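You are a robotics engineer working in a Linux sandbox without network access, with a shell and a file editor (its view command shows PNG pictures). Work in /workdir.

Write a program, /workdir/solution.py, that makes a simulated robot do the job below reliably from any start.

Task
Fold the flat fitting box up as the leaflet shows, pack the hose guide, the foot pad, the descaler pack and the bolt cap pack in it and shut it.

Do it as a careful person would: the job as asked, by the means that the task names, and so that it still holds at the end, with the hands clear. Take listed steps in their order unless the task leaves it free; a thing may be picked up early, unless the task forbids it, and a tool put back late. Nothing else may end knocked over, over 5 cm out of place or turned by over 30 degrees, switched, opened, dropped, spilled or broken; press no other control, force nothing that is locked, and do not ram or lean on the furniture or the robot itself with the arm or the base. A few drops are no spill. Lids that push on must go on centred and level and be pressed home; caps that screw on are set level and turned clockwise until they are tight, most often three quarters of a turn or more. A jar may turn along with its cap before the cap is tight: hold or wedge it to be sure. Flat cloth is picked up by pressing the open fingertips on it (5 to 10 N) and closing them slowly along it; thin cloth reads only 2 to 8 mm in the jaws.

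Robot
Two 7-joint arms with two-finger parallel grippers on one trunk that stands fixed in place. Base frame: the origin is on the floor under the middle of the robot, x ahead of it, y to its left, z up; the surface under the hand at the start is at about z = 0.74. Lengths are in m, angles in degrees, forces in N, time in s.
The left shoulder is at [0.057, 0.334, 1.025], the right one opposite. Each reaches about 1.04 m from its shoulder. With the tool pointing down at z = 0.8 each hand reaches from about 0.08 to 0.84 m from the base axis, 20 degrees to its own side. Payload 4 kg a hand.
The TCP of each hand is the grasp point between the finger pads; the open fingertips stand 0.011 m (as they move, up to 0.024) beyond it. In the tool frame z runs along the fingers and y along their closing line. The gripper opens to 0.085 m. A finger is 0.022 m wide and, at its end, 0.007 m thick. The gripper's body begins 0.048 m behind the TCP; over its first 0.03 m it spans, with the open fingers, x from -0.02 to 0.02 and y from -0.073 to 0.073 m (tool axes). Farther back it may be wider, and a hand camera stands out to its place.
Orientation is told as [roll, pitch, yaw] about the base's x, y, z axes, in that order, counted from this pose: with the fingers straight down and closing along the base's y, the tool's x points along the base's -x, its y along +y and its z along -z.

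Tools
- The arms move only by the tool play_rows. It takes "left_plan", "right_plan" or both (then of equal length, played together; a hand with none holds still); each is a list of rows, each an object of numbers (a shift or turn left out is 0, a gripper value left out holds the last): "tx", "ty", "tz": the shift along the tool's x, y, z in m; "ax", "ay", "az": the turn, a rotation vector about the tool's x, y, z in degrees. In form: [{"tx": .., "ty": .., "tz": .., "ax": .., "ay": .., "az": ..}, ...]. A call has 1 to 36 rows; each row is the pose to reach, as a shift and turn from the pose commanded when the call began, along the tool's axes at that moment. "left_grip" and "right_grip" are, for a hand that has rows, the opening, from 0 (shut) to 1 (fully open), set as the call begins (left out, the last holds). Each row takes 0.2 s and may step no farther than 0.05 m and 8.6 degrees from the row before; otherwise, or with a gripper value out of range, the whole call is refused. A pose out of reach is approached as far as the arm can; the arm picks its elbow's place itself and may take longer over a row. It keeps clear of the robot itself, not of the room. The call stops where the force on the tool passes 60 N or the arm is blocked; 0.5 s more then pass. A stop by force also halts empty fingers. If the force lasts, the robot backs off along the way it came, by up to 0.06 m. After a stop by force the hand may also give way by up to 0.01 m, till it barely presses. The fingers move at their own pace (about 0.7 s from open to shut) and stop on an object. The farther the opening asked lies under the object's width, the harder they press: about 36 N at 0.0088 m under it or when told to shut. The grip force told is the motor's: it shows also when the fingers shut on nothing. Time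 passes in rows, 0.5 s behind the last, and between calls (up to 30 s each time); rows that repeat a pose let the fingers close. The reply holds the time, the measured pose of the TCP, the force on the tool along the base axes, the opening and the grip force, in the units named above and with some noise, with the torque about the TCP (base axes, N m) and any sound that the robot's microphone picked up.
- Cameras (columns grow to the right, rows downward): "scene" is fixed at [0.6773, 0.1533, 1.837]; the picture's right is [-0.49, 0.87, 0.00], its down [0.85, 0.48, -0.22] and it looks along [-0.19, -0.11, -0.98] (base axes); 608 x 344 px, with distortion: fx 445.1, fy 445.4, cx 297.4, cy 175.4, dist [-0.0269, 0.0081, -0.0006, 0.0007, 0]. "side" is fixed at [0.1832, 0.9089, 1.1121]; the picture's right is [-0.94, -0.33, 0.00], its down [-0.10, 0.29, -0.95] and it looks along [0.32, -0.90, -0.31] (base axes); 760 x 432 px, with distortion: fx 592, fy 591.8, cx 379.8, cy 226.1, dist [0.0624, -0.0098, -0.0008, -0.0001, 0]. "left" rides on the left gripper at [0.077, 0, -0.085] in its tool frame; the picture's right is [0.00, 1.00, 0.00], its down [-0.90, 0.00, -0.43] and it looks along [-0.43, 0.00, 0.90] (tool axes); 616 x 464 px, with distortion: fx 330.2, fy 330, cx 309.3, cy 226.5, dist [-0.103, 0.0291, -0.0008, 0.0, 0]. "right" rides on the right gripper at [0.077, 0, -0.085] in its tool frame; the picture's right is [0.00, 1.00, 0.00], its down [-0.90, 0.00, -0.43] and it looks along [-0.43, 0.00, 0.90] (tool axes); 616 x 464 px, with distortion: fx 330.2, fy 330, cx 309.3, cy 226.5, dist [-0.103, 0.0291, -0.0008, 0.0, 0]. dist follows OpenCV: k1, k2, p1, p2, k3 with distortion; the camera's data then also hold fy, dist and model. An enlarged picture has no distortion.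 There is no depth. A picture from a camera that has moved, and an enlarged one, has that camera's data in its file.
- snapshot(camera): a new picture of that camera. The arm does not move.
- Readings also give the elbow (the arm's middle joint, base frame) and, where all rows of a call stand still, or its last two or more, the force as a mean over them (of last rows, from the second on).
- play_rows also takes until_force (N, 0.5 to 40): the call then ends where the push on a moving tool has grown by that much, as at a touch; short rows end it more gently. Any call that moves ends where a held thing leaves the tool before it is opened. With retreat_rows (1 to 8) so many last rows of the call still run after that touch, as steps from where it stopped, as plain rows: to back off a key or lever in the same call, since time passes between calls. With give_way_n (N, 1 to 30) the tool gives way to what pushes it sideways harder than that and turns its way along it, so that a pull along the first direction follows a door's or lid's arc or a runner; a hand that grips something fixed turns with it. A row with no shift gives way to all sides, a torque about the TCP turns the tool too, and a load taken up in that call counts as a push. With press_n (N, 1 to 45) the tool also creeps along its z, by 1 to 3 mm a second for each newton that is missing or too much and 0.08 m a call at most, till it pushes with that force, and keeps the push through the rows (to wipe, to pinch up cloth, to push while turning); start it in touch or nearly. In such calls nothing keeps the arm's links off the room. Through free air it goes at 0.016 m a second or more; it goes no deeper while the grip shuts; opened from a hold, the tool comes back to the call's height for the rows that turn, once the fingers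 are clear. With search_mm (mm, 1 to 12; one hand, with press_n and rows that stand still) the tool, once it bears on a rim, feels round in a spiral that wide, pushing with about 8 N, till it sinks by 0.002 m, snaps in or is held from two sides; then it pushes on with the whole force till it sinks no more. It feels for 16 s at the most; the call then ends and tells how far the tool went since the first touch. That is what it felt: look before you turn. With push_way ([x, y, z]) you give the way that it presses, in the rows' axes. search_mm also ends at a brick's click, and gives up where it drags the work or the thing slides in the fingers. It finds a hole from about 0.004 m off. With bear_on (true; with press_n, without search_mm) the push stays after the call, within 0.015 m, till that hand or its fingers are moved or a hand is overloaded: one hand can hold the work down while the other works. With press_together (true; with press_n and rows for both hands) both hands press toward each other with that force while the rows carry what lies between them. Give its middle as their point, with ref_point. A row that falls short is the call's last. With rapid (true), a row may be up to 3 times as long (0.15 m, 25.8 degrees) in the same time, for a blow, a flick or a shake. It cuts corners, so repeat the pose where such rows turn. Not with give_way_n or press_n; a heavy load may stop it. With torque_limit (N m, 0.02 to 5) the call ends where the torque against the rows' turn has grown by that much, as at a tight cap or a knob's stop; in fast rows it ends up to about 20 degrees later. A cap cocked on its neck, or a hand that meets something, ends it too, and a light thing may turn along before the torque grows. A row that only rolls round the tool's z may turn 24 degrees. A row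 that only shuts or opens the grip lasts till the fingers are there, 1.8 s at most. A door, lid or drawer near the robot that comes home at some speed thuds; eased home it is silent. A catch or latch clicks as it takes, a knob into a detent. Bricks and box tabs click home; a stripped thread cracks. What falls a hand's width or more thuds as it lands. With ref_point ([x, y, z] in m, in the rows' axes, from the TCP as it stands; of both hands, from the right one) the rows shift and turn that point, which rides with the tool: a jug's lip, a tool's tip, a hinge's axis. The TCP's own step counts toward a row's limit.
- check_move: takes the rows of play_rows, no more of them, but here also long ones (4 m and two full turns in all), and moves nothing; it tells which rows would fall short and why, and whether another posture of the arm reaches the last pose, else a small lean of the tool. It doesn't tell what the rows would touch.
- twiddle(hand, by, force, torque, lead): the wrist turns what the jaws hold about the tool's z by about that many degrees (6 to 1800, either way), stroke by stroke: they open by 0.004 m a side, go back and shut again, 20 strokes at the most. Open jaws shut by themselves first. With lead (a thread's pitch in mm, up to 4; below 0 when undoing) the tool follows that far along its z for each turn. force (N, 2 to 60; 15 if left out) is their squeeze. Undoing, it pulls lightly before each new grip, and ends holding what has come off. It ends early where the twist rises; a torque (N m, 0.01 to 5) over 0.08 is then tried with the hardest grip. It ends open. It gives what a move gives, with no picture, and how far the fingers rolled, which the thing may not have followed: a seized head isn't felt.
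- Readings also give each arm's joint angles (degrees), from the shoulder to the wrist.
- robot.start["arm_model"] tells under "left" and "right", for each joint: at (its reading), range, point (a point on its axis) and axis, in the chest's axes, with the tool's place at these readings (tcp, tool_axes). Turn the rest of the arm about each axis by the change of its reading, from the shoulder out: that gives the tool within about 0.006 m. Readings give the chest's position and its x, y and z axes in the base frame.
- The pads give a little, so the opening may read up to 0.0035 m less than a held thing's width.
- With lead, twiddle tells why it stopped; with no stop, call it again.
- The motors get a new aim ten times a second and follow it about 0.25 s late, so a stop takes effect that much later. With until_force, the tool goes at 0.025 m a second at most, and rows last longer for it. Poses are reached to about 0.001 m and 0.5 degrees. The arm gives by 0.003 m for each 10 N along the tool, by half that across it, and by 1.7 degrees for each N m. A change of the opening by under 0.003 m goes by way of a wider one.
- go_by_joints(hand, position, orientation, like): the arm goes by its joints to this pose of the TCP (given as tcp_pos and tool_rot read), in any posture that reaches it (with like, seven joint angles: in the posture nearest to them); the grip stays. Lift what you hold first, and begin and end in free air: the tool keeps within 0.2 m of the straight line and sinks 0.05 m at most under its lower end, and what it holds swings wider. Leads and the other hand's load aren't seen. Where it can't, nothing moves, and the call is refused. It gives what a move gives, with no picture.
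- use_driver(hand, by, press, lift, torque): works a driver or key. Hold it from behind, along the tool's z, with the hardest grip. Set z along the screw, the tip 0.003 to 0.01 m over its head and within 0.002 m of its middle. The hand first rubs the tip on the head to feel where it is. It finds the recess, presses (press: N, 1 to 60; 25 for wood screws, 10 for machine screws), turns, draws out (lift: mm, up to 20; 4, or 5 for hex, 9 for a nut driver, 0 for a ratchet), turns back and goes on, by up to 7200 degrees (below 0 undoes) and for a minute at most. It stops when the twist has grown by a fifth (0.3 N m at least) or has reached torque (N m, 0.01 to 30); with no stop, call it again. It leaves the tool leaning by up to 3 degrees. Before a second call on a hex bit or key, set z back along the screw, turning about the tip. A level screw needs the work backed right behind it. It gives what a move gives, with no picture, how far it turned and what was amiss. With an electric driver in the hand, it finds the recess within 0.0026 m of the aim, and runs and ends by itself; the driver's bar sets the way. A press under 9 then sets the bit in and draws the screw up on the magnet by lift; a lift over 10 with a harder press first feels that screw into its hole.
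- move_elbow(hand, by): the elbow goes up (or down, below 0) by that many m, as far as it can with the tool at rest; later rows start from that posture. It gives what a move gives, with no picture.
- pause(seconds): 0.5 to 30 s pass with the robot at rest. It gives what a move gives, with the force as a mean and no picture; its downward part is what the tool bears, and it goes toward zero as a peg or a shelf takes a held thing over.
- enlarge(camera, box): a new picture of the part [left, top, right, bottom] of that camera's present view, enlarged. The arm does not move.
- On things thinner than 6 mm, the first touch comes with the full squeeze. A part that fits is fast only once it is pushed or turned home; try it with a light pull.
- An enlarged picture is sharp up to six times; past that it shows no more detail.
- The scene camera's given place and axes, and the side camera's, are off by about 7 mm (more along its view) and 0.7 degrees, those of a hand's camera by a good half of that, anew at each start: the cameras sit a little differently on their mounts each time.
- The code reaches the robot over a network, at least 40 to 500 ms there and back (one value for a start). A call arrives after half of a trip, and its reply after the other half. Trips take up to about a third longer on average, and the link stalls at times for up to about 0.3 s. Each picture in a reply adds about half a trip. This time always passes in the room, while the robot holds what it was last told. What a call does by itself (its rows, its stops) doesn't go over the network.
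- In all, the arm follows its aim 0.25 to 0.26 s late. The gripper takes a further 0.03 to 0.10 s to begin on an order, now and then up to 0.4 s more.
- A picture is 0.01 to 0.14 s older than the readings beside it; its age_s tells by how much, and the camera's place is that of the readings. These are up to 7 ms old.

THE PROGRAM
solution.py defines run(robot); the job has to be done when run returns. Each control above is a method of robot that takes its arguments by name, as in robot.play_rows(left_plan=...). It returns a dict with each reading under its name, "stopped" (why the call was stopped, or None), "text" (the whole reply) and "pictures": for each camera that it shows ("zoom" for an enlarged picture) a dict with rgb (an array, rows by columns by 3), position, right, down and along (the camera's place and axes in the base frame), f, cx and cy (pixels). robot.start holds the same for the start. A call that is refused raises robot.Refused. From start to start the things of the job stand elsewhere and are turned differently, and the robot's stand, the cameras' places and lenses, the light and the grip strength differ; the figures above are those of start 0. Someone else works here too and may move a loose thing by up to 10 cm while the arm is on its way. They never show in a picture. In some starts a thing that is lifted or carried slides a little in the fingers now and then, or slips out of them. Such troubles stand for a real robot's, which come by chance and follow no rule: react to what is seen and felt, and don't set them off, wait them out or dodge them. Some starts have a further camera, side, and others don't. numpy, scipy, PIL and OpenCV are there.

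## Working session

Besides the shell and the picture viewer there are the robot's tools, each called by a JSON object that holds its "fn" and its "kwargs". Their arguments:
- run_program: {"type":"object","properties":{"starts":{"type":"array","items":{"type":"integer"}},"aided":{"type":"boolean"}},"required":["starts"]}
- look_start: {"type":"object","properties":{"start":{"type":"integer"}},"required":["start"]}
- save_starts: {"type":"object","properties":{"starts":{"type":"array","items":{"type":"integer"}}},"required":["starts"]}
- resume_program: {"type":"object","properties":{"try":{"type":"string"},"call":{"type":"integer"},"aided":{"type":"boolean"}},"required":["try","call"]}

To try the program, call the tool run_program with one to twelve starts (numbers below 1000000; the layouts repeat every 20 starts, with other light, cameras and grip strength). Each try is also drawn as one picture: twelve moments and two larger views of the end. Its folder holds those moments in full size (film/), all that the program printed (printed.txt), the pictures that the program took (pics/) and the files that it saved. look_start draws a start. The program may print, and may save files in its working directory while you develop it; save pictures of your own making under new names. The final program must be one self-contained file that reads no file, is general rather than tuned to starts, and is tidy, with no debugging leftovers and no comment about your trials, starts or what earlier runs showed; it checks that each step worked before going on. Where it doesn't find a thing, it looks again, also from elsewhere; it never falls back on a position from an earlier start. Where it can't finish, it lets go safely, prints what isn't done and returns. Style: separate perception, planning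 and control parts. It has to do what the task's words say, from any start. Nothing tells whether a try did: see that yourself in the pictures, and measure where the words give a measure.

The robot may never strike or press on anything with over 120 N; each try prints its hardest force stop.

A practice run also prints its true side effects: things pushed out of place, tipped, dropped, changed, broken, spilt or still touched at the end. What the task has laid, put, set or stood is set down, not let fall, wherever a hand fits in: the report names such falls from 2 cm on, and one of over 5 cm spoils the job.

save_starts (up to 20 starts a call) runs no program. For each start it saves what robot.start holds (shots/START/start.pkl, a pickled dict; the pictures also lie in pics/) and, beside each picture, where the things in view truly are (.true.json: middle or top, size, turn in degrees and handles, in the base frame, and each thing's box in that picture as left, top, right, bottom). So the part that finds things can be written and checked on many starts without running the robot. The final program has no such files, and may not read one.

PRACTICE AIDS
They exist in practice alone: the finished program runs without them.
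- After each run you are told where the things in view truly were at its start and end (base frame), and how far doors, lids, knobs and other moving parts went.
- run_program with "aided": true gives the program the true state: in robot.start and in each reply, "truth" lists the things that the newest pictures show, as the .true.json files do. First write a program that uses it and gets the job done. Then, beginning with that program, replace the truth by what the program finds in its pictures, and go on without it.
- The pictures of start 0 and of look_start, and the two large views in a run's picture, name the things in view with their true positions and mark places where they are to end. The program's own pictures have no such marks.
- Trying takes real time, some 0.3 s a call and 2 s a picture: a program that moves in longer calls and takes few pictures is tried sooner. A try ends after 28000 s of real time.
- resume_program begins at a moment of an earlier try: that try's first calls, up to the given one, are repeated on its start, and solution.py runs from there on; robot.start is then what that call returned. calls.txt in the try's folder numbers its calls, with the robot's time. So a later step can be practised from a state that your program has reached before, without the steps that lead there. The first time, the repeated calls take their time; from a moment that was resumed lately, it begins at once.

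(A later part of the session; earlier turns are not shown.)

```bash
cd /workdir; cat src/f_job.py
```

```text
# ======================================================================== the job

# Where a hand bears down to keep the box in place, and where the other one waits meanwhile.
Hold = namedtuple('Hold', 'hand place yaw lean force waiting')

FOR_FAR_SIDE = Hold(RIGHT, (0, -45, CARD), 0, 35, 42, ((90, 50, TRAVEL), 90))
FOR_NEAR_SIDE = Hold(LEFT, (0, 45, CARD), 180, 35, 42, ((-90, -50, TRAVEL), -90))
FOR_FRONT = Hold(RIGHT, (0, -35, CARD), 0, 30, 40, ((60, 130, TRAVEL), 15, Y * 15))
FOR_LID_EDGES = Hold(LEFT, (0, -170, CARD), 180, 35, 42, ((60, -290, TRAVEL), -90))
FOR_RAISING = Hold(LEFT, (50, 73.5, 56), 180, 40, 30, ((0, -350, TRAVEL), -180, -Y * 40))
FOR_SHUTTING = Hold(LEFT, (50, 73.5, 56), 180, 40, 30, ((-35, -380, 190), -35, -Y * 30))

# Places and yaws of the left and the right hand for looking at the whole table.
SURVEY = ((((-20, 90, 280), 15), ((-20, -270, 280), -15)),
          (((0, 130, 260), 180), ((0, -270, 240), -180)),
          (((0, 215, 270), 90), ((0, -360, 270), -90)),
          (((0, 110, 240), 90), ((0, -270, 240), -90)))

LOCKED = dict.fromkeys(('front', 'ridge', 'inner', 'far side', 'near side', 'far front ear', 'near front ear'), 90)
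UNROLLED = {'front': 50, 'ridge': 8, 'inner': 80}
SPRUNG = 18     # a panel that stands up this far lets the shut fingers in behind it
RAISED = 36     # the front wall stays up this far once it has stood upright
TRIES = 5


def require(condition, trouble):
    if not condition:
        raise Trouble(trouble)


def springs_back_to(crease):
    return 0.62 * crease - 4


class Job:
    """The steps of the job. Each ends by checking its effect, and can be begun again after any trouble."""

    def __init__(self, robot):
        self.robot, self.rig = robot, Rig(robot)
        self.reach, self.eyes = Reach(self.rig.shoulder), Eyes(robot, self.rig)
        self.box, self.spots = None, {}
        self.held, self.gripping, self.retries = None, None, 0

    def steps(self):
        """Each step's name, what does it, and the panels that it moves."""
        steps = [('find the blank', self.survey, ())]
        for su, hold in ((FAR, FOR_FAR_SIDE), (NEAR, FOR_NEAR_SIDE)):
            panels = [f'{END[su]} {panel}' for panel in ('side', 'front ear', 'back ear')]
            steps.append((f'fold the {panels[0]}', partial(self.fold_side, su, hold), panels))
        for su, sv, which in ((NEAR, -1, 'back'), (FAR, -1, 'back'), (FAR, 1, 'front'), (NEAR, 1, 'front')):
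            panels = [f'{END[su]} side', f'{END[su]} {which} ear']
            steps.append((f'fold the {panels[1]}', partial(self.fold_ear, su, sv, *panels), panels))
        steps.append(('roll the front wall', self.roll_front, ('front', 'inner')))
        for name in ('far wing', 'near wing', 'flap'):
            steps.append((f'fold the {name}', partial(self.fold_lid_edge, name), (name,)))
        steps.append(('raise the lid', self.raise_lid, ('back', 'lid', 'flap')))
        steps += [(f'pack the {name}', partial(self.pack, name), ()) for name in PARTS]
        return steps + [('shut the lid', self.shut_lid, ('back', 'lid', 'flap'))]

    def attempt(self, what, step, panels):
        """Does a step; after trouble, lets go, looks afresh and begins it again. Tells whether it got done."""
        for self.retries in range(TRIES):
            try:
                if self.retries and self.box:
                    self.look_afresh(panels)
                step()
                return True
            except (Trouble, self.robot.Refused) as trouble:
                print(f'Trouble in "{what}": {trouble}')
                self.withdraw()
        return False

    # ------------------------------------------------------------------ looking

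    def look(self, expected=None):
        """Brings the box up to date; `expected` gives the panels that have moved, with their likely angles."""
        expected = expected or {}
        box = self.box.folded(expected)
        self.box = self.eyes.track(box, self.eyes.views_of(box), list(expected))

    def travel(self, aims, **options):
        """Takes hands to aims in the free air."""
        self.rig.go({hand: way_over(self.rig.aim[hand], aim, self.box) for hand, aim in aims.items()}, **options)

    def view_from(self, poses):
        self.travel({hand: self.box.aim(*pose) for hand, pose in zip(HANDS, poses)}, rest=2)
        return self.eyes.snapshots(*HANDS, SCENE)

    def look_round(self):
        return [view for poses in SURVEY for view in self.view_from(poses)]

    def look_afresh(self, panels):
        self.box = self.eyes.track(self.box, self.view_from(SURVEY[-1]), panels)

    def survey(self):
        rig, eyes = self.rig, self.eyes
        self.box = None if self.retries else eyes.find_blank(eyes.first_views)
        for hand in HANDS:
            aside = OWN_SIDE[hand] * 260 + (0.5 * self.box.centre[1] if self.box else 0)
            rig.take_posture(hand, Aim((400, aside, 1050), OWN_SIDE[hand] * 45), (0, 15, -10, 90, 5, 75, 110))
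        self.box = self.box or eyes.find_blank(eyes.snapshots(*HANDS, SCENE))
        require(self.box, 'the blank is not to be seen')
        views = self.look_round()
        self.box = eyes.calibrate(self.box, views, height_doubt=10)
        self.box = eyes.calibrate(self.feel_height(), views, height_doubt=0.01)
        self.spots = eyes.find_parts(PARTS, views, self.box)

    def feel_height(self):
        """The box at the height that a touch on its lid tells."""
        rig, box = self.rig, self.box
        rig.go({RIGHT: [box.aim((0, -190, height), -90) for height in (TRAVEL, 25)]}, grip={RIGHT: 0}, rest=1)
        require(rig.move({RIGHT: box.aim((0, -190, -20), -90)}, until_force=3), 'the blank is not to be felt')
        rig.pause(0.5)
        height = rig.where(RIGHT)[2] - CARD
        rig.go({RIGHT: box.aim((0, -190, TRAVEL), -90)}, rest=1)
        return Box((*box.centre[:2], height), box.yaw)

    # ------------------------------------------------------------------ holding and letting go

    def hold(self, hold):
        """Bears down on the box with the shut fingers of one hand, while the other one gets ready."""
        if self.held is hold:
            return
        self.let_go()
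        rig, hand, other = self.rig, hold.hand, HANDS[hold.hand == LEFT]

        def over(height):
            return self.box.aim(vec(*hold.place) + Z * height, hold.yaw, Y * OWN_SIDE[hand] * hold.lean)

        for _ in range(3):
            above = over(TRAVEL - hold.place[2])
            self.travel({hand: above, other: self.box.aim(*hold.waiting)}, grip={hand: 0}, rest=2)
            self.look()
            if gap(above.frame, over(TRAVEL - hold.place[2]).frame)[0] < 15:
                break
        rig.go({hand: [over(50), over(10)]}, step=30, rest=1)
        self.held = hold
        rig.press(hand, -Z, hold.force, bear_on=True)
        rig.press(hand, -Z, hold.force, rows=5, shift=0.6 * rig.force[hand] * (1, 1, 0), bear_on=True)
        self.look()
        miss = self.box.local(rig.where(hand)) - hold.place
        require(length(miss[:2]) < 15 and abs(miss[2]) < 8 and rig.force[hand][2] > hold.force / 2,
                'the hand does not bear on the box')

    def let_go(self):
        if self.held:
            hand, self.held = self.held.hand, None
            self.rise(hand)

    def rise(self, hand):
        rig = self.rig
        rig.relax(hand, 18)
        rig.go({hand: rig.aim[hand].plus(Z * max(0, TRAVEL - self.box.local(rig.aim[hand].place)[2]))})

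    def withdraw(self):
        """Sets down what a hand still grips, and draws both hands back along their fingers."""
        rig = self.rig
        try:
            if self.gripping:
                hand, opening = self.gripping
                rig.move({hand: rig.aim[hand].plus(-Z * self.box.local(rig.where(hand))[2])}, until_force=3)
                rig.move({hand: rig.aim[hand]}, grip={hand: opening}, rest=4)
            for hand in HANDS if self.box else ():
                height = self.box.local(rig.where(hand))[2]
                if height < TRAVEL + 40:
                    rig.relax(hand)
                    back = rig.aim[hand].plus(-rig.aim[hand].axes[:, 2] * np.clip(TRAVEL - height, 50, 100))
                    rig.move({hand: [back, back.plus(Z * 40)]}, step=20, rest=2)
        except (Trouble, self.robot.Refused) as trouble:
            print(f'Trouble in letting go: {trouble}')
        self.held = self.gripping = None

    # ------------------------------------------------------------------ sides, wings and flap

    def lift_edge(self, hand, name, along, yaw, top=62):
        """Presses an open finger against a flat panel's edge and takes the edge up."""
        rig, plan = self.rig, EdgeFold(self.box, name, along, yaw)
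        rig.go({hand: plan.open_at(6, 75)}, grip={hand: OPEN}, rest=2)
        rig.go({hand: plan.open_at(6, 4)}, step=25, rest=1)
        rig.press(hand, -Z, 3, rows=7)
        if self.box.local(rig.where(hand))[2] > CARD / 2:
            rig.go({hand: plan.making_room()}, step=15, rest=1)
            rig.press(hand, -Z, 3, rows=7)
        rig.press(hand, self.box.axes @ -plan.out, 13, rows=12)
        rig.go({hand: plan.lifting(rig.aim[hand], top)}, rest=2)
        rig.go({hand: plan.letting_go()}, step=15, rest=2)
        self.look({name: springs_back_to(top)})
        require(self.box.folds[name] > SPRUNG, f'the edge of the {name} did not come up')

    def crease(self, hand, name, along, yaw, goal):
        """Takes a sprung panel over to the angle `goal` with the shut fingers, and keeps it there a while."""
        rig, plan = self.rig, EdgeFold(self.box, name, along, yaw)
        start = self.box.folds[name] - 9
        sideways = np.abs(np.cross(plan.out, Z)) * (OWN_SIDE[hand] if plan.out[0] else -1)
        options = [(out, sideways * aside) for out, aside in ((8, 0), (4, 0), (4, 10), (0, 10), (0, 20), (-4, 22))]
        leans = self.reach.choose(hand, options, lambda option: plan.hooking(start, option))
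        above, *behind = plan.hooking(start, leans)
        rig.go({hand: above}, grip={hand: 0}, rest=3)
        angle = min(135, goal)
        rig.go({hand: behind + [plan.shut_at(a, leans) for a in np.linspace(start, angle, 14)[1:]]}, step=25, rest=1)
        for _ in range(8):
            short = goal - plan.angle_at(rig.where(hand), leans)
            if short < 1.5 or length(rig.force[hand]) > 28:
                break
            angle += min(12, 1.4 * short)
            rig.go({hand: plan.shut_at(angle, leans)}, rest=1)
        rig.pause(4)
        rig.go({hand: [plan.shut_at(a, leans) for a in (140, 120, 100, 85) if a < goal]
                + [plan.shut_at(75, leans).plus(Z * 45)]})
        rig.go({hand: self.box.aim(plan.hinge - plan.out * 25 + Z * TRAVEL, yaw)}, rest=2)

    def fold_edge(self, hand, name, along, yaw, goal, least, pushed_along=()):
        """Folds a panel until it stays at the angle `least` or more."""
        if self.box.folds[name] >= least:
            return
        if self.box.folds[name] <= SPRUNG:
            self.lift_edge(hand, name, along, yaw)
        else:
            goal += 3 * self.retries
        self.crease(hand, name, along, yaw, goal)
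        self.look({name: springs_back_to(goal), **dict(pushed_along)})
        require(self.box.folds[name] >= least, f'the {name} springs back too far')

    def fold_side(self, su, hold):
        self.hold(hold)
        ears = {f'{END[su]} {which} ear': -42 for which in ('front', 'back')}
        self.fold_edge(LEFT if su == FAR else RIGHT, f'{END[su]} side', su * 35, su * 90, 159, 86, ears)

    def fold_lid_edge(self, name):
        self.hold(FOR_LID_EDGES)
        if name == 'flap':
            self.rig.go({RIGHT: self.box.aim((0, -320, TRAVEL), -180)})
            self.fold_edge(RIGHT, name, 0, -180, 100, 50)
        else:
            self.rig.go({RIGHT: self.box.aim((60 * PANELS[name].out[0], -280, TRAVEL), -90)})
            self.fold_edge(RIGHT, name, -245, -90, 153, 84)

    # ------------------------------------------------------------------ ears

    def fold_ear(self, su, sv, side, name):
        hand, hold, goal, least = (LEFT, FOR_FRONT, 150, 79) if sv > 0 else (RIGHT, FOR_NEAR_SIDE, 163, 86)
        if self.box.folds[name] >= least:
            return
        self.hold(hold)
        rig, start, goal = self.rig, self.box.folds[name] - 14, goal + 3 * self.retries

        def sweep(lean):
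            return ear_sweep(self.box, su, sv, self.box.folds[side], 15 * sv, lean)

        behind = sweep(self.reach.choose(hand, (15, 20, 25, 30), lambda lean: [sweep(lean)(start)]))
        rig.go({hand: [behind(start, TRAVEL - 10), behind(start, 65)]}, grip={hand: 0}, rest=2)
        rig.go({hand: [behind(a) for a in np.linspace(start, goal, 20)]}, step=25, rest=2)
        rig.pause(3)
        rig.go({hand: [behind(goal - 25), behind(goal - 50), behind(goal - 65, 10), behind(goal - 70, 60),
                       behind(goal - 70, 100)]}, rest=2)
        self.look({side: 89, name: 89})
        require(self.box.folds[name] >= least, f'the {name} springs back too far')

    # ------------------------------------------------------------------ the front wall

    def raise_front(self):
        rig = self.rig
        if self.box.folds['inner'] <= SPRUNG:
            rig.go({LEFT: EdgeFold(self.box, 'inner', 0, FrontRoll.YAW).open_at(6, TRAVEL)})
            self.lift_edge(LEFT, 'inner', 0, FrontRoll.YAW, 68)
        above, *way = FrontRoll(self.box).raising()
        rig.go({LEFT: above}, grip={LEFT: 0}, rest=3)
        rig.go({LEFT: way}, step=20, rest=1)
        rig.pause(2)
        rig.go({LEFT: [way[-1].plus(self.box.axes @ vec(0, 55, -5)), way[-1].plus(self.box.axes @ vec(0, 80, 50))]},
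               step=25, rest=2)
        self.look({'front': 52, 'inner': self.box.folds['inner']})
        require(self.box.folds['front'] >= RAISED, 'the front wall did not come up')

    def roll_front(self):
        self.hold(FOR_FRONT)
        if self.box.folds['front'] < RAISED:
            self.raise_front()
        rig, plan = self.rig, FrontRoll(self.box)
        above, *way = plan.rolling()
        rig.go({LEFT: above}, grip={LEFT: plan.OPENING}, rest=2)
        rig.go({LEFT: way}, step=25, rest=2)
        self.box = self.box.folded(UNROLLED)
        self.gripping = (LEFT, OPEN)
        for aim, grip in plan.pinching():
            rig.go({LEFT: aim}, grip={LEFT: grip}, rest=3 if grip else 5)
        require(6 < rig.opening[LEFT] < 24, 'the rolled wall is not between the fingers')
        clicked = self.press_tabs_home()
        rig.relax(LEFT)
        rig.go({LEFT: rig.aim[LEFT]}, grip={LEFT: 30 if clicked else OPEN}, rest=4)
        self.gripping = None
        rig.go({LEFT: rig.aim[LEFT].plus(Z * 105), RIGHT: self.box.aim((-80, -120, TRAVEL), -30)}, rest=2)
        self.box = self.box.folded(LOCKED)
        self.look({'front': 90})
        if self.box.folds['front'] < 80:
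            self.box = self.box.folded(UNROLLED)
            raise Trouble('the front wall sprang open')
        self.box = self.box.folded(LOCKED)

    def press_tabs_home(self):
        """While the left hand pinches the rolled wall, the right one presses on its top. Tells if the tabs clicked."""
        rig = self.rig
        rig.heard = ''
        rig.press(LEFT, -Z, 22, bear_on=True)
        self.let_go()
        for inward, lean in ((3, (-12, -20)), (5.5, (-6, -24)), (1, (-12, -12))):
            v = self.box.local(rig.where(LEFT))[1] - inward
            rig.go({RIGHT: [self.box.aim((-60, 20, 115), 0, (-12, -22))]
                    + [self.box.aim((-52, v, height), 0, lean) for height in (100, 70)]}, rest=2)
            for force in (15, 25, 35, 45):
                rig.press(RIGHT, -Z, force, rows=6)
            self.rise(RIGHT)
            if 'click' in rig.heard:
                return True
        return False

    # ------------------------------------------------------------------ the lid

    def raise_lid(self):
        rig = self.rig
        if self.box.folds['back'] + self.box.folds['lid'] > 25:
            return
        self.hold(FOR_RAISING)
        under, up, away = lid_raising(self.box, self.box.folds['flap'])
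        rig.go({RIGHT: under}, step=25, rest=1)
        rig.go({RIGHT: up}, step=25, rest=1)
        rig.pause(2)
        rig.go({RIGHT: away + [self.box.aim((0, -380, 170), -180)]}, step=30, rest=2)
        self.let_go()
        self.box = self.box.folded({'lid': 5})
        self.look({'back': 38, 'lid': 5, 'flap': self.box.folds['flap']})
        require(self.box.folds['back'] + self.box.folds['lid'] > 25, 'the lid fell back')

    def shut_lid(self):
        rig = self.rig
        if self.box.folds['back'] + self.box.folds['lid'] < 160:
            self.tuck_flap()
        plan = LidClosing(self.box, self.box.folds['flap'])
        rig.go({RIGHT: [plan.on_top(height) for height in (TRAVEL, 95, 76)]}, step=12, grip={RIGHT: 0}, rest=1)
        if self.held:
            rig.go({LEFT: [rig.here(LEFT), rig.here(LEFT).plus(self.box.axes @ vec(0, 50, 70))]}, step=20, rest=2)
            self.held = None
        rig.go({RIGHT: plan.on_top(63 - self.retries)}, step=8, rest=4)
        rig.go({RIGHT: plan.on_top(TRAVEL)})
        rig.go({LEFT: self.box.aim((0, 190, 160), 180), RIGHT: self.box.aim((0, -190, 160), -180)}, rest=2)
        self.box = self.box.folded({'back': 89, 'flap': 88})
        self.look({'lid': 91})
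        require(self.box.folds['lid'] > 86, 'the lid is not down')

    def tuck_flap(self):
        """Brings the lid over, and steers its flap in behind the front wall."""
        rig = self.rig
        self.hold(FOR_SHUTTING)
        plan = LidClosing(self.box, self.box.folds['flap'])
        rig.go({RIGHT: plan.behind(180 - self.box.folds['back'] - self.box.folds['lid'])}, step=30, grip={RIGHT: 0})
        rig.go({RIGHT: plan.standing_up()}, step=25, rest=1)
        rig.go({RIGHT: plan.coming_over()}, step=20, rest=1)
        rig.go({RIGHT: plan.tucking(self.reach.choose(RIGHT, (8, 4, 0, -4, -8), plan.tucking))}, step=12, rest=1)
        rig.go({RIGHT: rig.aim[RIGHT].plus(self.box.axes @ vec(0, 14, 4))}, step=20, rest=1)
        rig.go({RIGHT: [rig.aim[RIGHT].plus(Z * 50), plan.on_top(TRAVEL)]}, rest=2)
        self.box = self.box.folded({'back': 88, 'flap': 92})
        self.look({'lid': 82})
        require(self.box.folds['lid'] > 72, 'the flap did not stay in')

    # ------------------------------------------------------------------ packing

    def grasp(self, name, hand):
        others = [placed(PARTS[other], spot) for other, spot in self.spots.items() if spot and other != name]
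        return grasp_for(name, hand, self.spots[name], self.box, np.vstack([self.box.rim(5), *others]))

    def hover_over(self, name):
        """Brings a hand over a part and finds it from there. Gives the hand and its grasp."""
        if self.retries > 1:
            self.spots[name] = None
        for _ in range(4):
            if not self.spots[name]:
                self.spots.update(self.eyes.find_parts([name], self.look_round(), self.box))
            before = self.spots[name]
            require(before, f'the {name} is not to be seen')
            u, v, _ = self.box.local(before.centre)
            hand = LEFT if v > 81 or (v > -81 and u > -89 and PARTS[name].slot[0] > 0) else RIGHT
            other, grasp = HANDS[hand == LEFT], self.grasp(name, hand)
            if hand == LEFT and self.box.local(self.rig.aim[other].place)[1] > -200:
                self.travel({other: self.box.aim((0, -380, 170), -90)})
            if hand == RIGHT and self.box.local(self.rig.aim[other].place)[1] < 200:
                self.travel({other: self.box.aim((0, 220, 170), 90)})
            self.travel({hand: grasp.aim.plus(Z * TRAVEL)}, grip={hand: grasp.opening}, rest=2)
            self.spots[name] = self.eyes.find_part(name, hand, before.centre, self.box, 110)
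            if self.spots[name] and gap(self.grasp(name, hand).aim.frame, grasp.aim.frame)[0] < 20:
                return hand, self.grasp(name, hand)
        raise Trouble(f'the {name} does not stay put')

    def pack(self, name):
        rig, part = self.rig, PARTS[name]
        hand, grasp = self.hover_over(name)
        spot = self.spots[name]
        rig.go({hand: [grasp.aim.plus(Z * height) for height in (TRAVEL, 62)]}, grip={hand: grasp.opening})
        rig.go({hand: grasp.aim.plus(Z * 18)}, step=20, rest=1)
        rig.move({hand: grasp.aim}, until_force=8)
        require(rig.where(hand)[2] < grasp.aim.place[2] + 5, f'the fingers do not get down beside the {name}')
        self.gripping = (hand, grasp.opening)
        rig.go({hand: rig.aim[hand]}, grip={hand: part.width - 12}, rest=4)
        require(abs(rig.opening[hand] - part.width) < 6, f'the fingers missed the {name}')
        try:
            self.carry_in(name, hand, spot, grasp.aim)
        finally:
            place = self.box.local(rig.where(hand))
            self.spots[name] = Spot(self.box.world((*place[:2], 0)), spot.yaw + rig.aim[hand].yaw - grasp.aim.yaw)
            if rig.opening[hand] < part.width - 6:
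                self.gripping = None
        goal = rig.aim[hand]
        rig.go({hand: goal}, grip={hand: part.width + 7}, rest=3)
        self.gripping = None
        rig.go({hand: [goal.plus(Z * 25), goal.plus(Z * TRAVEL)]}, step=25, rest=2)
        self.spots[name] = spot = self.eyes.find_part(name, hand, goal.place, self.box, 40)
        require(spot and length(self.box.local(spot.centre)[:2] - part.slot) < 14, f'the {name} is not in its place')

    def carry_in(self, name, hand, spot, grip):
        """Takes a gripped part into the box and down until the floor bears it."""
        rig = self.rig
        rig.go({hand: grip.plus(Z * (CARRY_LOW - GRIP_HEIGHT))}, laden=True, step=20)
        way = way_to_box(hand, rig.aim[hand], setting_down(name, hand, spot, grip, self.box), self.box)
        rig.go({hand: way}, laden=True, step=28, rest=2)
        self.look()
        goal = setting_down(name, hand, spot, grip, self.box)
        height = rig.aim[hand].place[2] - goal.place[2]
        rig.go({hand: [goal.plus(Z * min(60, height)), goal.plus(Z * 22)]}, laden=True, step=20, rest=1)
        rig.move({hand: goal.plus(-Z * 4)}, until_force=2.5)
        require(rig.opening[hand] > PARTS[name].width - 6, f'the {name} slipped out of the fingers')


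def run(robot):
    job = Job(robot)
    steps = job.steps()
    while steps and job.attempt(*steps[0]):
        steps.pop(0)
    if steps:
        print('Not done: ' + '; '.join(what for what, _, _ in steps) + '.')
    else:
        print('The box is folded, packed and shut.')
```

```bash
cd /workdir; cat dev/o2.py; cat dev/t9.py; cat mka.sh mkf.sh; cat src/b_things.py
```

```text
import pickle,glob,sys,time
src=''.join(open(f'/workdir/src/{n}.py').read() for n in ('a_geometry','b_things','c_perception','d_planning','e_control','f_job'))
exec(src)
np.set_printoptions(suppress=True,linewidth=200,precision=1)
def load(run,n):
    d=pickle.load(open(f'/workdir/runs/{run}/looks/{n:03d}.pkl','rb')); V=[]
    for v in d['views']:
        c=Camera(3,.4); c.error,c.tint=v['error'],v['tint']; p=dict(v['pic']); p['rgb']=cv2.imdecode(p.pop('png'),1)
        w=View(c,p,v['place'],v['limbs']); w.rgb=p['rgb']; V.append(w)
    d['views']=V; return d
def last_box(run,n):
    while True:
        d=pickle.load(open(f'/workdir/runs/{run}/looks/{n:03d}.pkl','rb'))
        if 'box' in d: return Box(*d['box'])
        n-=1
def montage(views,out,cols=3,w=500,marks=()):
    T=[]
    for v in views:
        im=np.clip(np.exp(v.logs)-6,0,255).astype(np.uint8)[...,::-1].copy()
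        for m in marks:
            for q in v.pixels(np.atleast_2d(m)): 
                if abs(q).max()<5000: cv2.circle(im,tuple(int(x) for x in q),1,(0,0,255),-1)
        s=w/im.shape[1]; im=cv2.resize(im,None,fx=s,fy=s); t=np.zeros((int(w*.76),w,3),np.uint8); h=min(len(im),len(t)); t[:h]=im[:h,:w]; T.append(t)
    while len(T)%cols: T.append(T[0]*0)
    cv2.imwrite(out,np.vstack([np.hstack(T[i:i+cols]) for i in range(0,len(T),cols)]))
def score(top,part,step=4):
    S=np.max(list(top._scores(part,np.arange(0,part.period,step))),axis=0); r=top.radius; pad=PARTS['foot pad']
    if part is not pad: S=S*(S>cv2.dilate(next(top._scores(pad,[0])),np.ones((int(40/top.cell),)*2)))
    return S, top.points[r:-r,r:-r]
MODEL=BoxModel()
def part_report(run,n,sight=True):
    d=load(run,n); name=d['tag'][5:]; box=last_box(run,n)
    top=TopView(d['views'],*d['args'],partial(MODEL.in_sight,box) if sight else (lambda v,p:v.clear(p)))
    S,P=score(top,PARTS[name],4 if top.cell<1.2 else 8); t=np.array(d['truth'][name]['centre'][:2])*1000
    dist=length(P[...,:2]-t,axis=-1)
    return name, round(float(S[dist<10].max(initial=-9)),2), round(float(S[dist>=25].max()),2), box.local(P.reshape(-1,3)[np.argmax(np.where(dist>=25,S,-9))])[:2]
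exec(open('/workdir/dev/o2.py').read())
for r in sorted(glob.glob('/workdir/runs/04[259]*')):
    L=[l.split() for l in open(r+'/log.txt') if l.startswith('  PART')]; r=r.split('/')[-1]; o=r[-3:]
    for l in L:
        x=part_report(r,int(l[1])); o+=f' {x[0][0]}{l[1]}:{x[1]:.1f}/{x[2]:.1f}'
    print(o,flush=True)
#!/bin/bash
cd /workdir/src; cat a_geometry.py b_things.py c_perception.py d_planning.py e_control.py f_job.py z_dev.py > ../solution.py; python3 -m py_compile ../solution.py
#!/bin/bash
cd /workdir/src; cat a_geometry.py b_things.py c_perception.py d_planning.py e_control.py f_job.py > ../solution.py; python3 -m py_compile ../solution.py

# ======================================================================== the things of the job

CARD = 3.0
FAR, NEAR = 1, -1
END = {FAR: 'far', NEAR: 'near'}

Panel = namedtuple('Panel', 'parent hinge out reach outline')


def _panels():
    """The blank's panels as they lie flat, each after the panel that it hangs on."""
    def mirrored(half):
        return half + [(-u, v) for u, v in reversed(half)]

    def panel(parent, hinge, out, reach, outline):
        return Panel(parent, vec(*hinge, CARD / 2), out, reach, np.array(outline, float))

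    panels = {
        'floor': panel(None, (0, 0), Y, 0, mirrored([(89, -81.5), (89, 81.5)])),
        'front': panel('floor', (0, 81.5), Y, 53, mirrored([(90, 81.5), (90, 134.5)])),
        'ridge': panel('front', (0, 134.5), Y, 6.9, mirrored([(88, 134.5), (88, 141.4)])),
        'inner': panel('ridge', (0, 141.4), Y, 50.1, mirrored(
            [(86, 141.4), (83, 191.5), (65, 191.5), (65, 194.5), (31, 194.5), (31, 191.5)])),
        'back': panel('floor', (0, -81.5), -Y, 53.1, mirrored([(89, -81.5), (89, -134.6)])),
        'lid': panel('back', (0, -134.6), -Y, 153, mirrored([(85, -134.6), (85, -287.6)])),
        'flap': panel('lid', (0, -287.6), -Y, 45.4, mirrored([(80, -287.6), (68, -333)])),
    }
    side = [(89, -79), (142, -79), (142, 79), (89, 79)]
    ear = [(91.5, 78), (140, 78), (140, 118), (130, 138), (91.5, 138)]
    wing = [(84.5, -142), (93.5, -143.6), (101.5, -149.6), (111.5, -159.6), (120.5, -174.6),
            (129.5, -191), (129.5, -264), (84.5, -281)]
    for su, end in END.items():
        panels[f'{end} side'] = panel('floor', (su * 89, 0), su * X, 53, [(su * u, v) for u, v in side])
        panels[f'{end} wing'] = panel('lid', (su * 84.5, 0), su * X, 45, [(su * u, v) for u, v in wing])
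        for sv, which in ((1, 'front'), (-1, 'back')):
            panels[f'{end} {which} ear'] = panel(f'{end} side', (0, sv * 78), sv * Y, 60,
                                                 [(su * u, sv * v) for u, v in ear])
    return panels


PANELS = _panels()


class Box:
    """Where the box stands and how far each of its panels is folded."""

    def __init__(self, centre, yaw, folds=None):
        self.centre, self.yaw = np.array(centre, float), float(yaw)
        self.folds = dict(folds or dict.fromkeys(PANELS, 0.0))
        self.axes = turn(Z * self.yaw)

    def world(self, points):
        return self.centre + np.asarray(points, float) @ self.axes.T

    def local(self, points):
        return (points - self.centre) @ self.axes

    def aim(self, place, yaw, lean=(0, 0), point=None):
        return Aim(self.world(place), self.yaw + yaw, self.axes @ vec(*lean[:2], 0), point)

    def folded(self, folds):
        return Box(self.centre, self.yaw, {**self.folds, **folds})

    def frames(self):
        """For each panel, the frame that takes it from the flat blank to its place in the room."""
        frames = {None: frame(self.axes, self.centre)}
        for name, panel in PANELS.items():
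            axis = vec(panel.out[1], -panel.out[0], 0)
            frames[name] = frames[panel.parent] @ turn_about(panel.hinge, axis * self.folds[name])
        return np.array([frames[name] for name in PANELS])

    def rim(self, spacing=15):
        """Points of the room along the edges of all panels."""
        return np.vstack([carry(panel_frame, rim_of(panel.outline, spacing)[0] + Z * CARD / 2)
                          for panel_frame, panel in zip(self.frames(), PANELS.values())])

    def surrounds(self, point):
        return bool(np.all(np.abs(self.local(point)[:2]) < (89, 81)))


PART_HEIGHT = 17.0

# A part is gripped at `grip`, across its `width`, along the direction `across` of its own frame.
# It looks the same when turned by `period`.
Part = namedtuple('Part', 'colour outline period grip across width slot')
Spot = namedtuple('Spot', 'centre yaw')


def _arc(radius, first, last, count, centre_y=0.0):
    return [(radius * cos(a), centre_y + radius * sin(a)) for a in np.linspace(first, last, count)]


def _oblong(long, wide):
    return np.array([(long, -wide), (long, wide), (-long, wide), (-long, -wide)]) / 2


def _horseshoe():
    foot = [(-31, -20.5), (-32.6, -20.5), (-32.6, -25.5), (-19.2, -25.5), (-19.2, -20.5), (-20.6, -20.5)]
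    return np.array(_arc(31, 0, 180, 10, -5.5) + foot + _arc(20.6, 180, 0, 10, -5.5)
                    + [(-x, y) for x, y in reversed(foot)])


PARTS = {
    'hose guide': Part('grey', _horseshoe(), 360, vec(0, -5.5, 0), 0, 62, (27, 30)),
    'foot pad': Part('black', np.array(_arc(23.5, 0, 345, 24)), 1, vec(0, 0, 0), None, 47, (32, -34)),
    'descaler pack': Part('green', _oblong(66, 42), 180, vec(0, 0, 0), 90, 42, (-37, -32)),
    'bolt cap pack': Part('blue', _oblong(52, 38), 180, vec(0, 0, 0), 90, 38, (-39, 34)),
}


def placed(part, spot):
    """Points along the top edge of a part that lies at a spot."""
    return spot.centre + rim_of(part.outline, 4)[0] @ turn(Z * spot.yaw).T + Z * PART_HEIGHT
```

```bash
cd /workdir; cat src/e_control.py; cat src/z_dev.py; cat sm.sh; ls runs | tail -30
```

```text
# ======================================================================== control

GIVE = 0.62     # mm that an arm gives for each newton at the fingertips


class Rig:
    """Moves the arms along lists of aims and keeps track of their readings."""

    def __init__(self, robot):
        self.robot = robot
        self.tool, self.force, self.opening, self.joints, self.elbow = {}, {}, {}, {}, {}
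        self.heard = ''
        self.read(robot.start)
        self.aim = {hand: Aim.of(self.tool[hand], 0, tip()) for hand in HANDS}
        self._left_over = {}
        chest = frame(np.array(robot.start['chest axes']).T, 1000 * np.array(robot.start['chest position']))
        self.shoulder = {hand: carry(chest, 1000 * np.array(robot.start['arm_model'][hand]['point'][1]))
                         for hand in HANDS}

    def read(self, reply, use_mean=True):
        for hand in HANDS:
            rotation = Rotation.from_euler('xyz', reply[f'{hand}_tool_rot'], degrees=True).as_matrix()
            self.tool[hand] = frame(rotation @ TOOL_DOWN, 1000 * np.array(reply[f'{hand}_tcp_pos']))
            mean = reply.get(f'{hand}_mean force') if use_mean else None
            self.force[hand] = np.array(reply[f'{hand}_wrist_force'] if mean is None else mean)
            self.opening[hand] = 1000 * reply[f'{hand}_gripper_width']
            self.joints[hand] = np.array(reply[f'{hand}_joint angles'])
            self.elbow[hand] = 1000 * np.array(reply[f'{hand}_elbow'])
        self.heard += ' '.join(re.findall(r'heard:.*', reply['text']))
        return reply

    def where(self, hand, point=None):
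        """The measured place of a point of the tool; by default, of the one last aimed with."""
        return carry(self.tool[hand], self.aim[hand].point if point is None else point)

    def here(self, hand):
        return Aim.of(self.tool[hand], self.aim[hand].yaw, self.aim[hand].point)

    def _unloaded(self, hand):
        """Where the tool would be without the load on it, which is where it is told to be."""
        load = self.force[hand]
        return self.here(hand).plus(-GIVE * load * (length(load) > 2))

    def pause(self, seconds):
        self.read(self.robot.pause(seconds=seconds))

    def take_posture(self, hand, aim, joints):
        orientation = Rotation.from_matrix(aim.axes @ TOOL_DOWN).as_euler('xyz', degrees=True)
        try:
            self.read(self.robot.go_by_joints(hand=hand, position=list(aim.frame[:3, 3] / 1000),
                                              orientation=list(orientation), like=list(joints)))
        except self.robot.Refused:
            return False
        self.aim[hand] = Aim.of(self.tool[hand], aim.yaw, tip())
        return True

    def move(self, paths, step=45, grip=None, rest=0, way=None, **options):
        """Takes each hand along its aims. Tells why it stopped early, or None."""
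        rows = self._rows(paths, step, rest)
        grip = grip or {}
        while any(rows.values()):
            played, stopped = self._play({h: r[:36] for h, r in rows.items()}, grip, way, options)
            if stopped:
                return stopped
            rows, grip = {hand: aims[played:] for hand, aims in rows.items()}, {}
        if rest and not options:
            for hand in paths:
                self._true_up(hand)
        return None

    def go(self, paths, laden=False, **options):
        """Like move, where nothing should stop the hands. Only a laden hand has anything to lose."""
        stopped = self.move(paths, **options)
        options.pop('grip', None)
        for _ in range(6):
            if stopped and 'left the tool' in stopped and not laden:
                stopped = self.move({hand: self._left_over[hand] for hand in paths}, **options)
        if stopped:
            raise Trouble(f'a move was stopped: {stopped}')

    def press(self, hand, way, force, rows=8, shift=0, **options):
        """Pushes along a direction of the room until the hand bears with that force."""
        self.move({hand: [self.aim[hand].plus(shift)] * rows}, way=way, press_n=force, **options)

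    def relax(self, hand, rise=0):
        """Ends a push: takes the load off the hand where it is, and lifts it."""
        aim = self.aim[hand]
        self.aim[hand] = aim.plus(Z * (self._unloaded(hand).place - aim.place)[2])
        self.go({hand: self.here(hand).plus(Z * rise)}, step=20, rest=2)

    def _true_up(self, hand):
        """At rest in free air the readings tell where the arm is told to be."""
        distance, angle = gap(self.aim[hand].frame, self.tool[hand])
        if length(self.force[hand]) < 1.5 and angle > 1.0:
            self.aim[hand] = self.here(hand)
        elif length(self.force[hand]) < 1.5 and distance > 1.5:
            self.aim[hand] = self.aim[hand].plus(self.where(hand) - self.aim[hand].place)

    def _rows(self, paths, step, rest):
        paths = {hand: path if isinstance(path, list) else [path] for hand, path in paths.items()}
        legs = max(map(len, paths.values()))
        paths = {hand: [self.aim[hand]] + path + path[-1:] * (legs - len(path)) for hand, path in paths.items()}
        rows = {hand: [] for hand in paths}
        for leg in range(legs):
            count = 1 + int(max(abs(path[leg].yaw - path[leg + 1].yaw) for path in paths.values()) / 90)
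            while True:
                cut = {hand: [path[leg].toward(path[leg + 1], k / count) for k in range(count + 1)]
                       for hand, path in paths.items()}
                excess = max(max(np.divide(gap(a.frame, b.frame), (step, 8.3)))
                             for aims in cut.values() for a, b in zip(aims, aims[1:]))
                if excess <= 1.001:
                    break
                count = max(count + 1, int(count * excess))
            for hand in rows:
                rows[hand] += cut[hand][1:]
        return {hand: aims + aims[-1:] * rest for hand, aims in rows.items()}

    def _play(self, rows, grip, way, options):
        call = dict(options)
        for hand, aims in rows.items():
            back = np.linalg.inv(self.aim[hand].frame)
            call[f'{hand}_plan'] = [self._row(back @ aim.frame) for aim in aims]
            if hand in grip:
                call[f'{hand}_grip'] = float(np.clip(grip[hand] / OPEN, 0, 1))
            if way is not None:
                call['push_way'] = [float(value) for value in back[:3, :3] @ way]
        stopped = self.read(self.robot.play_rows(**call), use_mean=way is None)['stopped']
        played = len(aims)
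        named = re.search(r'row (\d+)', stopped or '')
        if named:
            played = min(played, int(named.group(1)))
        self._left_over = {hand: aims[played - 1:] for hand, aims in rows.items()}
        for hand, aims in rows.items():
            before, self.aim[hand] = ([self.aim[hand]] + aims)[played - 1:played + 1]
            self._follow_up(hand, before, stopped, way)
        return played, stopped

    def _follow_up(self, hand, before, stopped, way):
        """Works out the pose that the arm is now told to hold, since the next rows count from it."""
        aim, unloaded = self.aim[hand], self._unloaded(hand)
        if stopped and "on the row's line" in stopped:
            line = aim.frame[:3, 3] - before.frame[:3, 3]
            gone = unloaded.frame[:3, 3] - before.frame[:3, 3]
            self.aim[hand] = before.toward(aim, gone @ line / (line @ line) if line @ line > 1e-3 else 1)
        elif way is not None and not stopped:
            self.aim[hand] = aim.plus(way * ((unloaded.frame - aim.frame)[:3, 3] @ way))
        elif stopped or gap(aim.frame, unloaded.frame)[0] > 12:
            self.aim[hand] = unloaded

    @staticmethod
    def _row(step):
        rotation = Rotation.from_matrix(step[:3, :3]).as_rotvec(degrees=True)
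        return dict(zip(('tx', 'ty', 'tz', 'ax', 'ay', 'az'), map(float, [*step[:3, 3] / 1000, *rotation])))



import pickle, sys, time, os, traceback
np.set_printoptions(suppress=True, linewidth=200)
def log(*a):
    with open('log.txt', 'a') as f: f.write(' '.join(str(x) for x in a) + '\n')
def print(*a): log('PRINT', *a); sys.stdout.write(' '.join(str(x) for x in a) + '\n')
TRUE_NAMES = {'front wall': 'front', 'wall top': 'ridge', 'inner wall': 'inner', 'back wall': 'back', 'lid': 'lid', 'lid flap': 'flap'}
for _a, _b in (('right', 'near'), ('left', 'far')):
    TRUE_NAMES.update({f'{_a} side': f'{_b} side', f'{_a} lid wing': f'{_b} wing', f'{_a} front ear': f'{_b} front ear', f'{_a} back ear': f'{_b} back ear'})
SHORT = lambda n: ''.join(w[0] for w in n.split()) if ' ' in n else n
class Spy:
    def __init__(s, robot): s.r, s.calls, s.truth, s.fresh, s.t, s.nv, s.nl = robot, 0, {}, set(), 0, 0, 0
    def __getattr__(s, k):
        f = getattr(s.r, k)
        if k in ('start', 'Refused'): return f
        def call(**a):
            s.calls += 1
            try: r = f(**a)
            except s.r.Refused as e: log(s.calls, 'REFUSED', k, e); raise
            if 't' in r: s.t = r['t']
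            if k not in ('snapshot', 'enlarge'): s.fresh = set()
            else:
                for t in r.get('truth') or []:
                    n = t['name'].replace('flat fitting box ', ''); o = s.truth.get(n)
                    if o and n in (*PARTS, 'flat fitting box') and length(np.subtract(o['centre'], t['centre'])) > .015: log('     MOVED', n, o['centre'], t['centre'], o['yaw'], t['yaw'])
                    s.truth[n] = t; s.fresh.add(n)
            for l in r['text'].split('\n'):
                if 'left_tcp_pos' in r and not re.match(r'(left|right)[_ ]|t:|chest|stops so far|.*changed by as much', l): log('     >>', l[:130])
            return r
        return call
def caller(*skip):
    f = sys._getframe(2)
    while f.f_code.co_name in skip: f = f.f_back
    return f'{f.f_code.co_name}:{f.f_lineno}'
_play0 = Rig._play
def _play(s, rows, grip, way, options):
    out = _play0(s, rows, grip, way, options)
    box = JOB.box or Box((0, 0, 0), 0); o = f"{s.robot.calls} {s.robot.t:.0f}s {caller('move', 'go', 'press', 'travel', 'relax')}"
    for h in rows:
        d, a = gap(rows[h][-1].frame, s.tool[h]); lim = np.abs(s.joints[h]) > (172, 123, 172, 142, 172, 114, 172)
        o += f' | {h[0]} {np.round(box.local(s.where(h)), 1)} F{np.round(s.force[h] @ box.axes, 1)} w{s.opening[h]:.0f}'
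        if length(s.force[h]) < 2.5 and (d > 6 or a > 2.5) and not options: o += f' SHORT {d:.0f} {a:.0f}'
        if lim.any() or s.joints[h][3] < 12: o += f' LIMIT {s.joints[h]}'
    log(re.sub(r'\[ ', '[', re.sub(' +', ' ', o)))
    return out
Rig._play = _play
_view0 = View.__init__
def _view(s, camera, picture, place, limbs):
    _view0(s, camera, picture, place, limbs)
    s.raw = dict({k: v for k, v in picture.items() if k != 'rgb'}, png=cv2.imencode('.png', picture['rgb'])[1])
View.__init__ = _view
def dump(tag, views, **more):
    os.makedirs('looks', exist_ok=True); n = SPY.nl; SPY.nl += 1
    V = [dict(pic=v.raw, place=v.given[:3, 3], limbs=v.limbs, error=v.camera.error, tint=v.camera.tint) for v in views]
    pickle.dump(dict(tag=tag, views=V, truth=dict(SPY.truth), **more), open(f'looks/{n:03d}.pkl', 'wb')); return n
def box_log(tag, eyes, before, box, views, loose):
    n = dump(tag, views, before=(before.centre, before.yaw, before.folds), box=(box.centre, box.yaw, box.folds), loose=list(loose))
    o = f'  LOOK {n} {tag} {np.round(box.centre, 1)} {box.yaw:.1f} ag {eyes.finder.agreement(box, views):.2f} ' + ' '.join(f'{SHORT(k)}={box.folds[k]:.0f}' for k in loose)
    b = SPY.truth.get('flat fitting box')
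    if b:
        o += f" | err {np.round(box.centre - (b['centre'][0] * 1000, b['centre'][1] * 1000, 749), 1)} {wrapped(box.yaw - b['yaw'] + 180):.1f} tilt {b['tilt']} "
        o += ' '.join(f"{SHORT(m)}={SPY.truth[t]['now']:.0f}" for t, m in TRUE_NAMES.items() if t in SPY.fresh and (m in loose or abs(SPY.truth[t]['now'] - box.folds[m]) > 4))
    log(re.sub(r'\[ ', '[', re.sub(r'(?<=\S) +', ' ', o)))
_track0, _cal0, _top0, _find0 = Eyes.track, Eyes.calibrate, TopView.__init__, TopView.find
def _track(s, box, views, loose):
    try: found = _track0(s, box, views, loose)
    except Trouble: box_log('LOST ' + caller('look'), s, box, box, views, loose); raise
    box_log(caller('look'), s, box, found, views, loose); return found
def _cal(s, box, views, height_doubt):
    try: found = _cal0(s, box, views, height_doubt)
    except Trouble: box_log('LOST calibrate', s, box, box, views, ()); raise
    box_log('calibrate', s, box, found, views, ()); return found
def _top(s, views, middle, reach, cell, sight): _top0(s, views, middle, reach, cell, sight); s.args = (views, middle, reach, cell)
def _find(s, part, yaw_step, least):
    spot = _find0(s, part, yaw_step, least); name = [n for n in PARTS if PARTS[n] is part][0]
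    n = dump('part ' + name, s.args[0], args=s.args[1:], box=(JOB.box.centre, JOB.box.yaw, JOB.box.folds), spot=spot and tuple(spot))
    o = f'  PART {n} {name} ' + (f'{np.round(JOB.box.local(spot.centre))} {spot.yaw}' if spot else 'NONE')
    t = SPY.truth.get(name)
    if t: o += f" | true {np.round(JOB.box.local(vec(*t['centre'][:2], t['foot_top_z'][0]) * 1000))} {t['yaw']} tilt {t['tilt']}"
    log(re.sub(r'\[ ', '[', re.sub(r'(?<=\S) +', ' ', o))); return spot
Eyes.track, Eyes.calibrate, TopView.__init__, TopView.find = _track, _cal, _top, _find
class Out(pickle.Pickler):
    def persistent_id(s, o):
        if o is SPY: return 'SPY'
        if isinstance(o, Hold): return [n for n, v in globals().items() if v is o][0]
        if isinstance(o, type) and globals().get(o.__name__) is o: return o.__name__
class In(pickle.Unpickler):
    def persistent_load(s, n): return globals()[n]
RESUME = os.path.exists('/workdir/resume.txt') and open('/workdir/resume.txt').read().split()
def run(robot):
    global JOB, SPY
    SPY = Spy(robot); first = 0; resumed = RESUME and robot.start.get('t', 1) > 0
    if resumed:
        JOB, SPY.calls, SPY.t = In(open(f'/workdir/runs/{RESUME[0]}/state_{RESUME[1]}.pkl', 'rb')).load(); first = int(RESUME[1])
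    else: JOB = Job(SPY)
    if os.path.exists('/workdir/hack.py'): exec(open('/workdir/hack.py').read(), globals())
    for k, step in list(enumerate(JOB.steps()))[first:]:
        if k:
            with open(f'state_{k}.pkl', 'wb') as f: Out(f).dump((JOB, SPY.calls, SPY.t))
        log(f'=== step {k} {step[0]} after call {SPY.calls}')
        try:
            if not JOB.attempt(*step): print('NOT DONE', step[0]); break
        except Exception: log(traceback.format_exc()); raise
        if resumed and len(RESUME) > 2 and k >= int(RESUME[2]): break
    else: print('DONE')
#!/bin/bash
# sm.sh runprefix : troubles and notable lines
for d in /workdir/runs/$1*; do echo "## $(basename $d) $(grep -oE '^[0-9]+ [0-9]+s' $d/log.txt | tail -1)"; grep -E "PRINT|MOVED|LOST|NONE|REFUSED|Error|${2:-xxxx}" $d/log.txt | cut -c1-200; done
032_start0
033_start0
034_start0
035_start0
036_start0
037_start0
038_start0
039_start0
040_start2
040_start8
041_start10
041_start12
041_start3
042_start10
042_start38
043_start38
044_start38
045_start102
045_start105
045_start108
045_start119
046_start119
047_start119
048_start119
049_start100
049_start101
049_start103
049_start104
049_start106
049_start107
```

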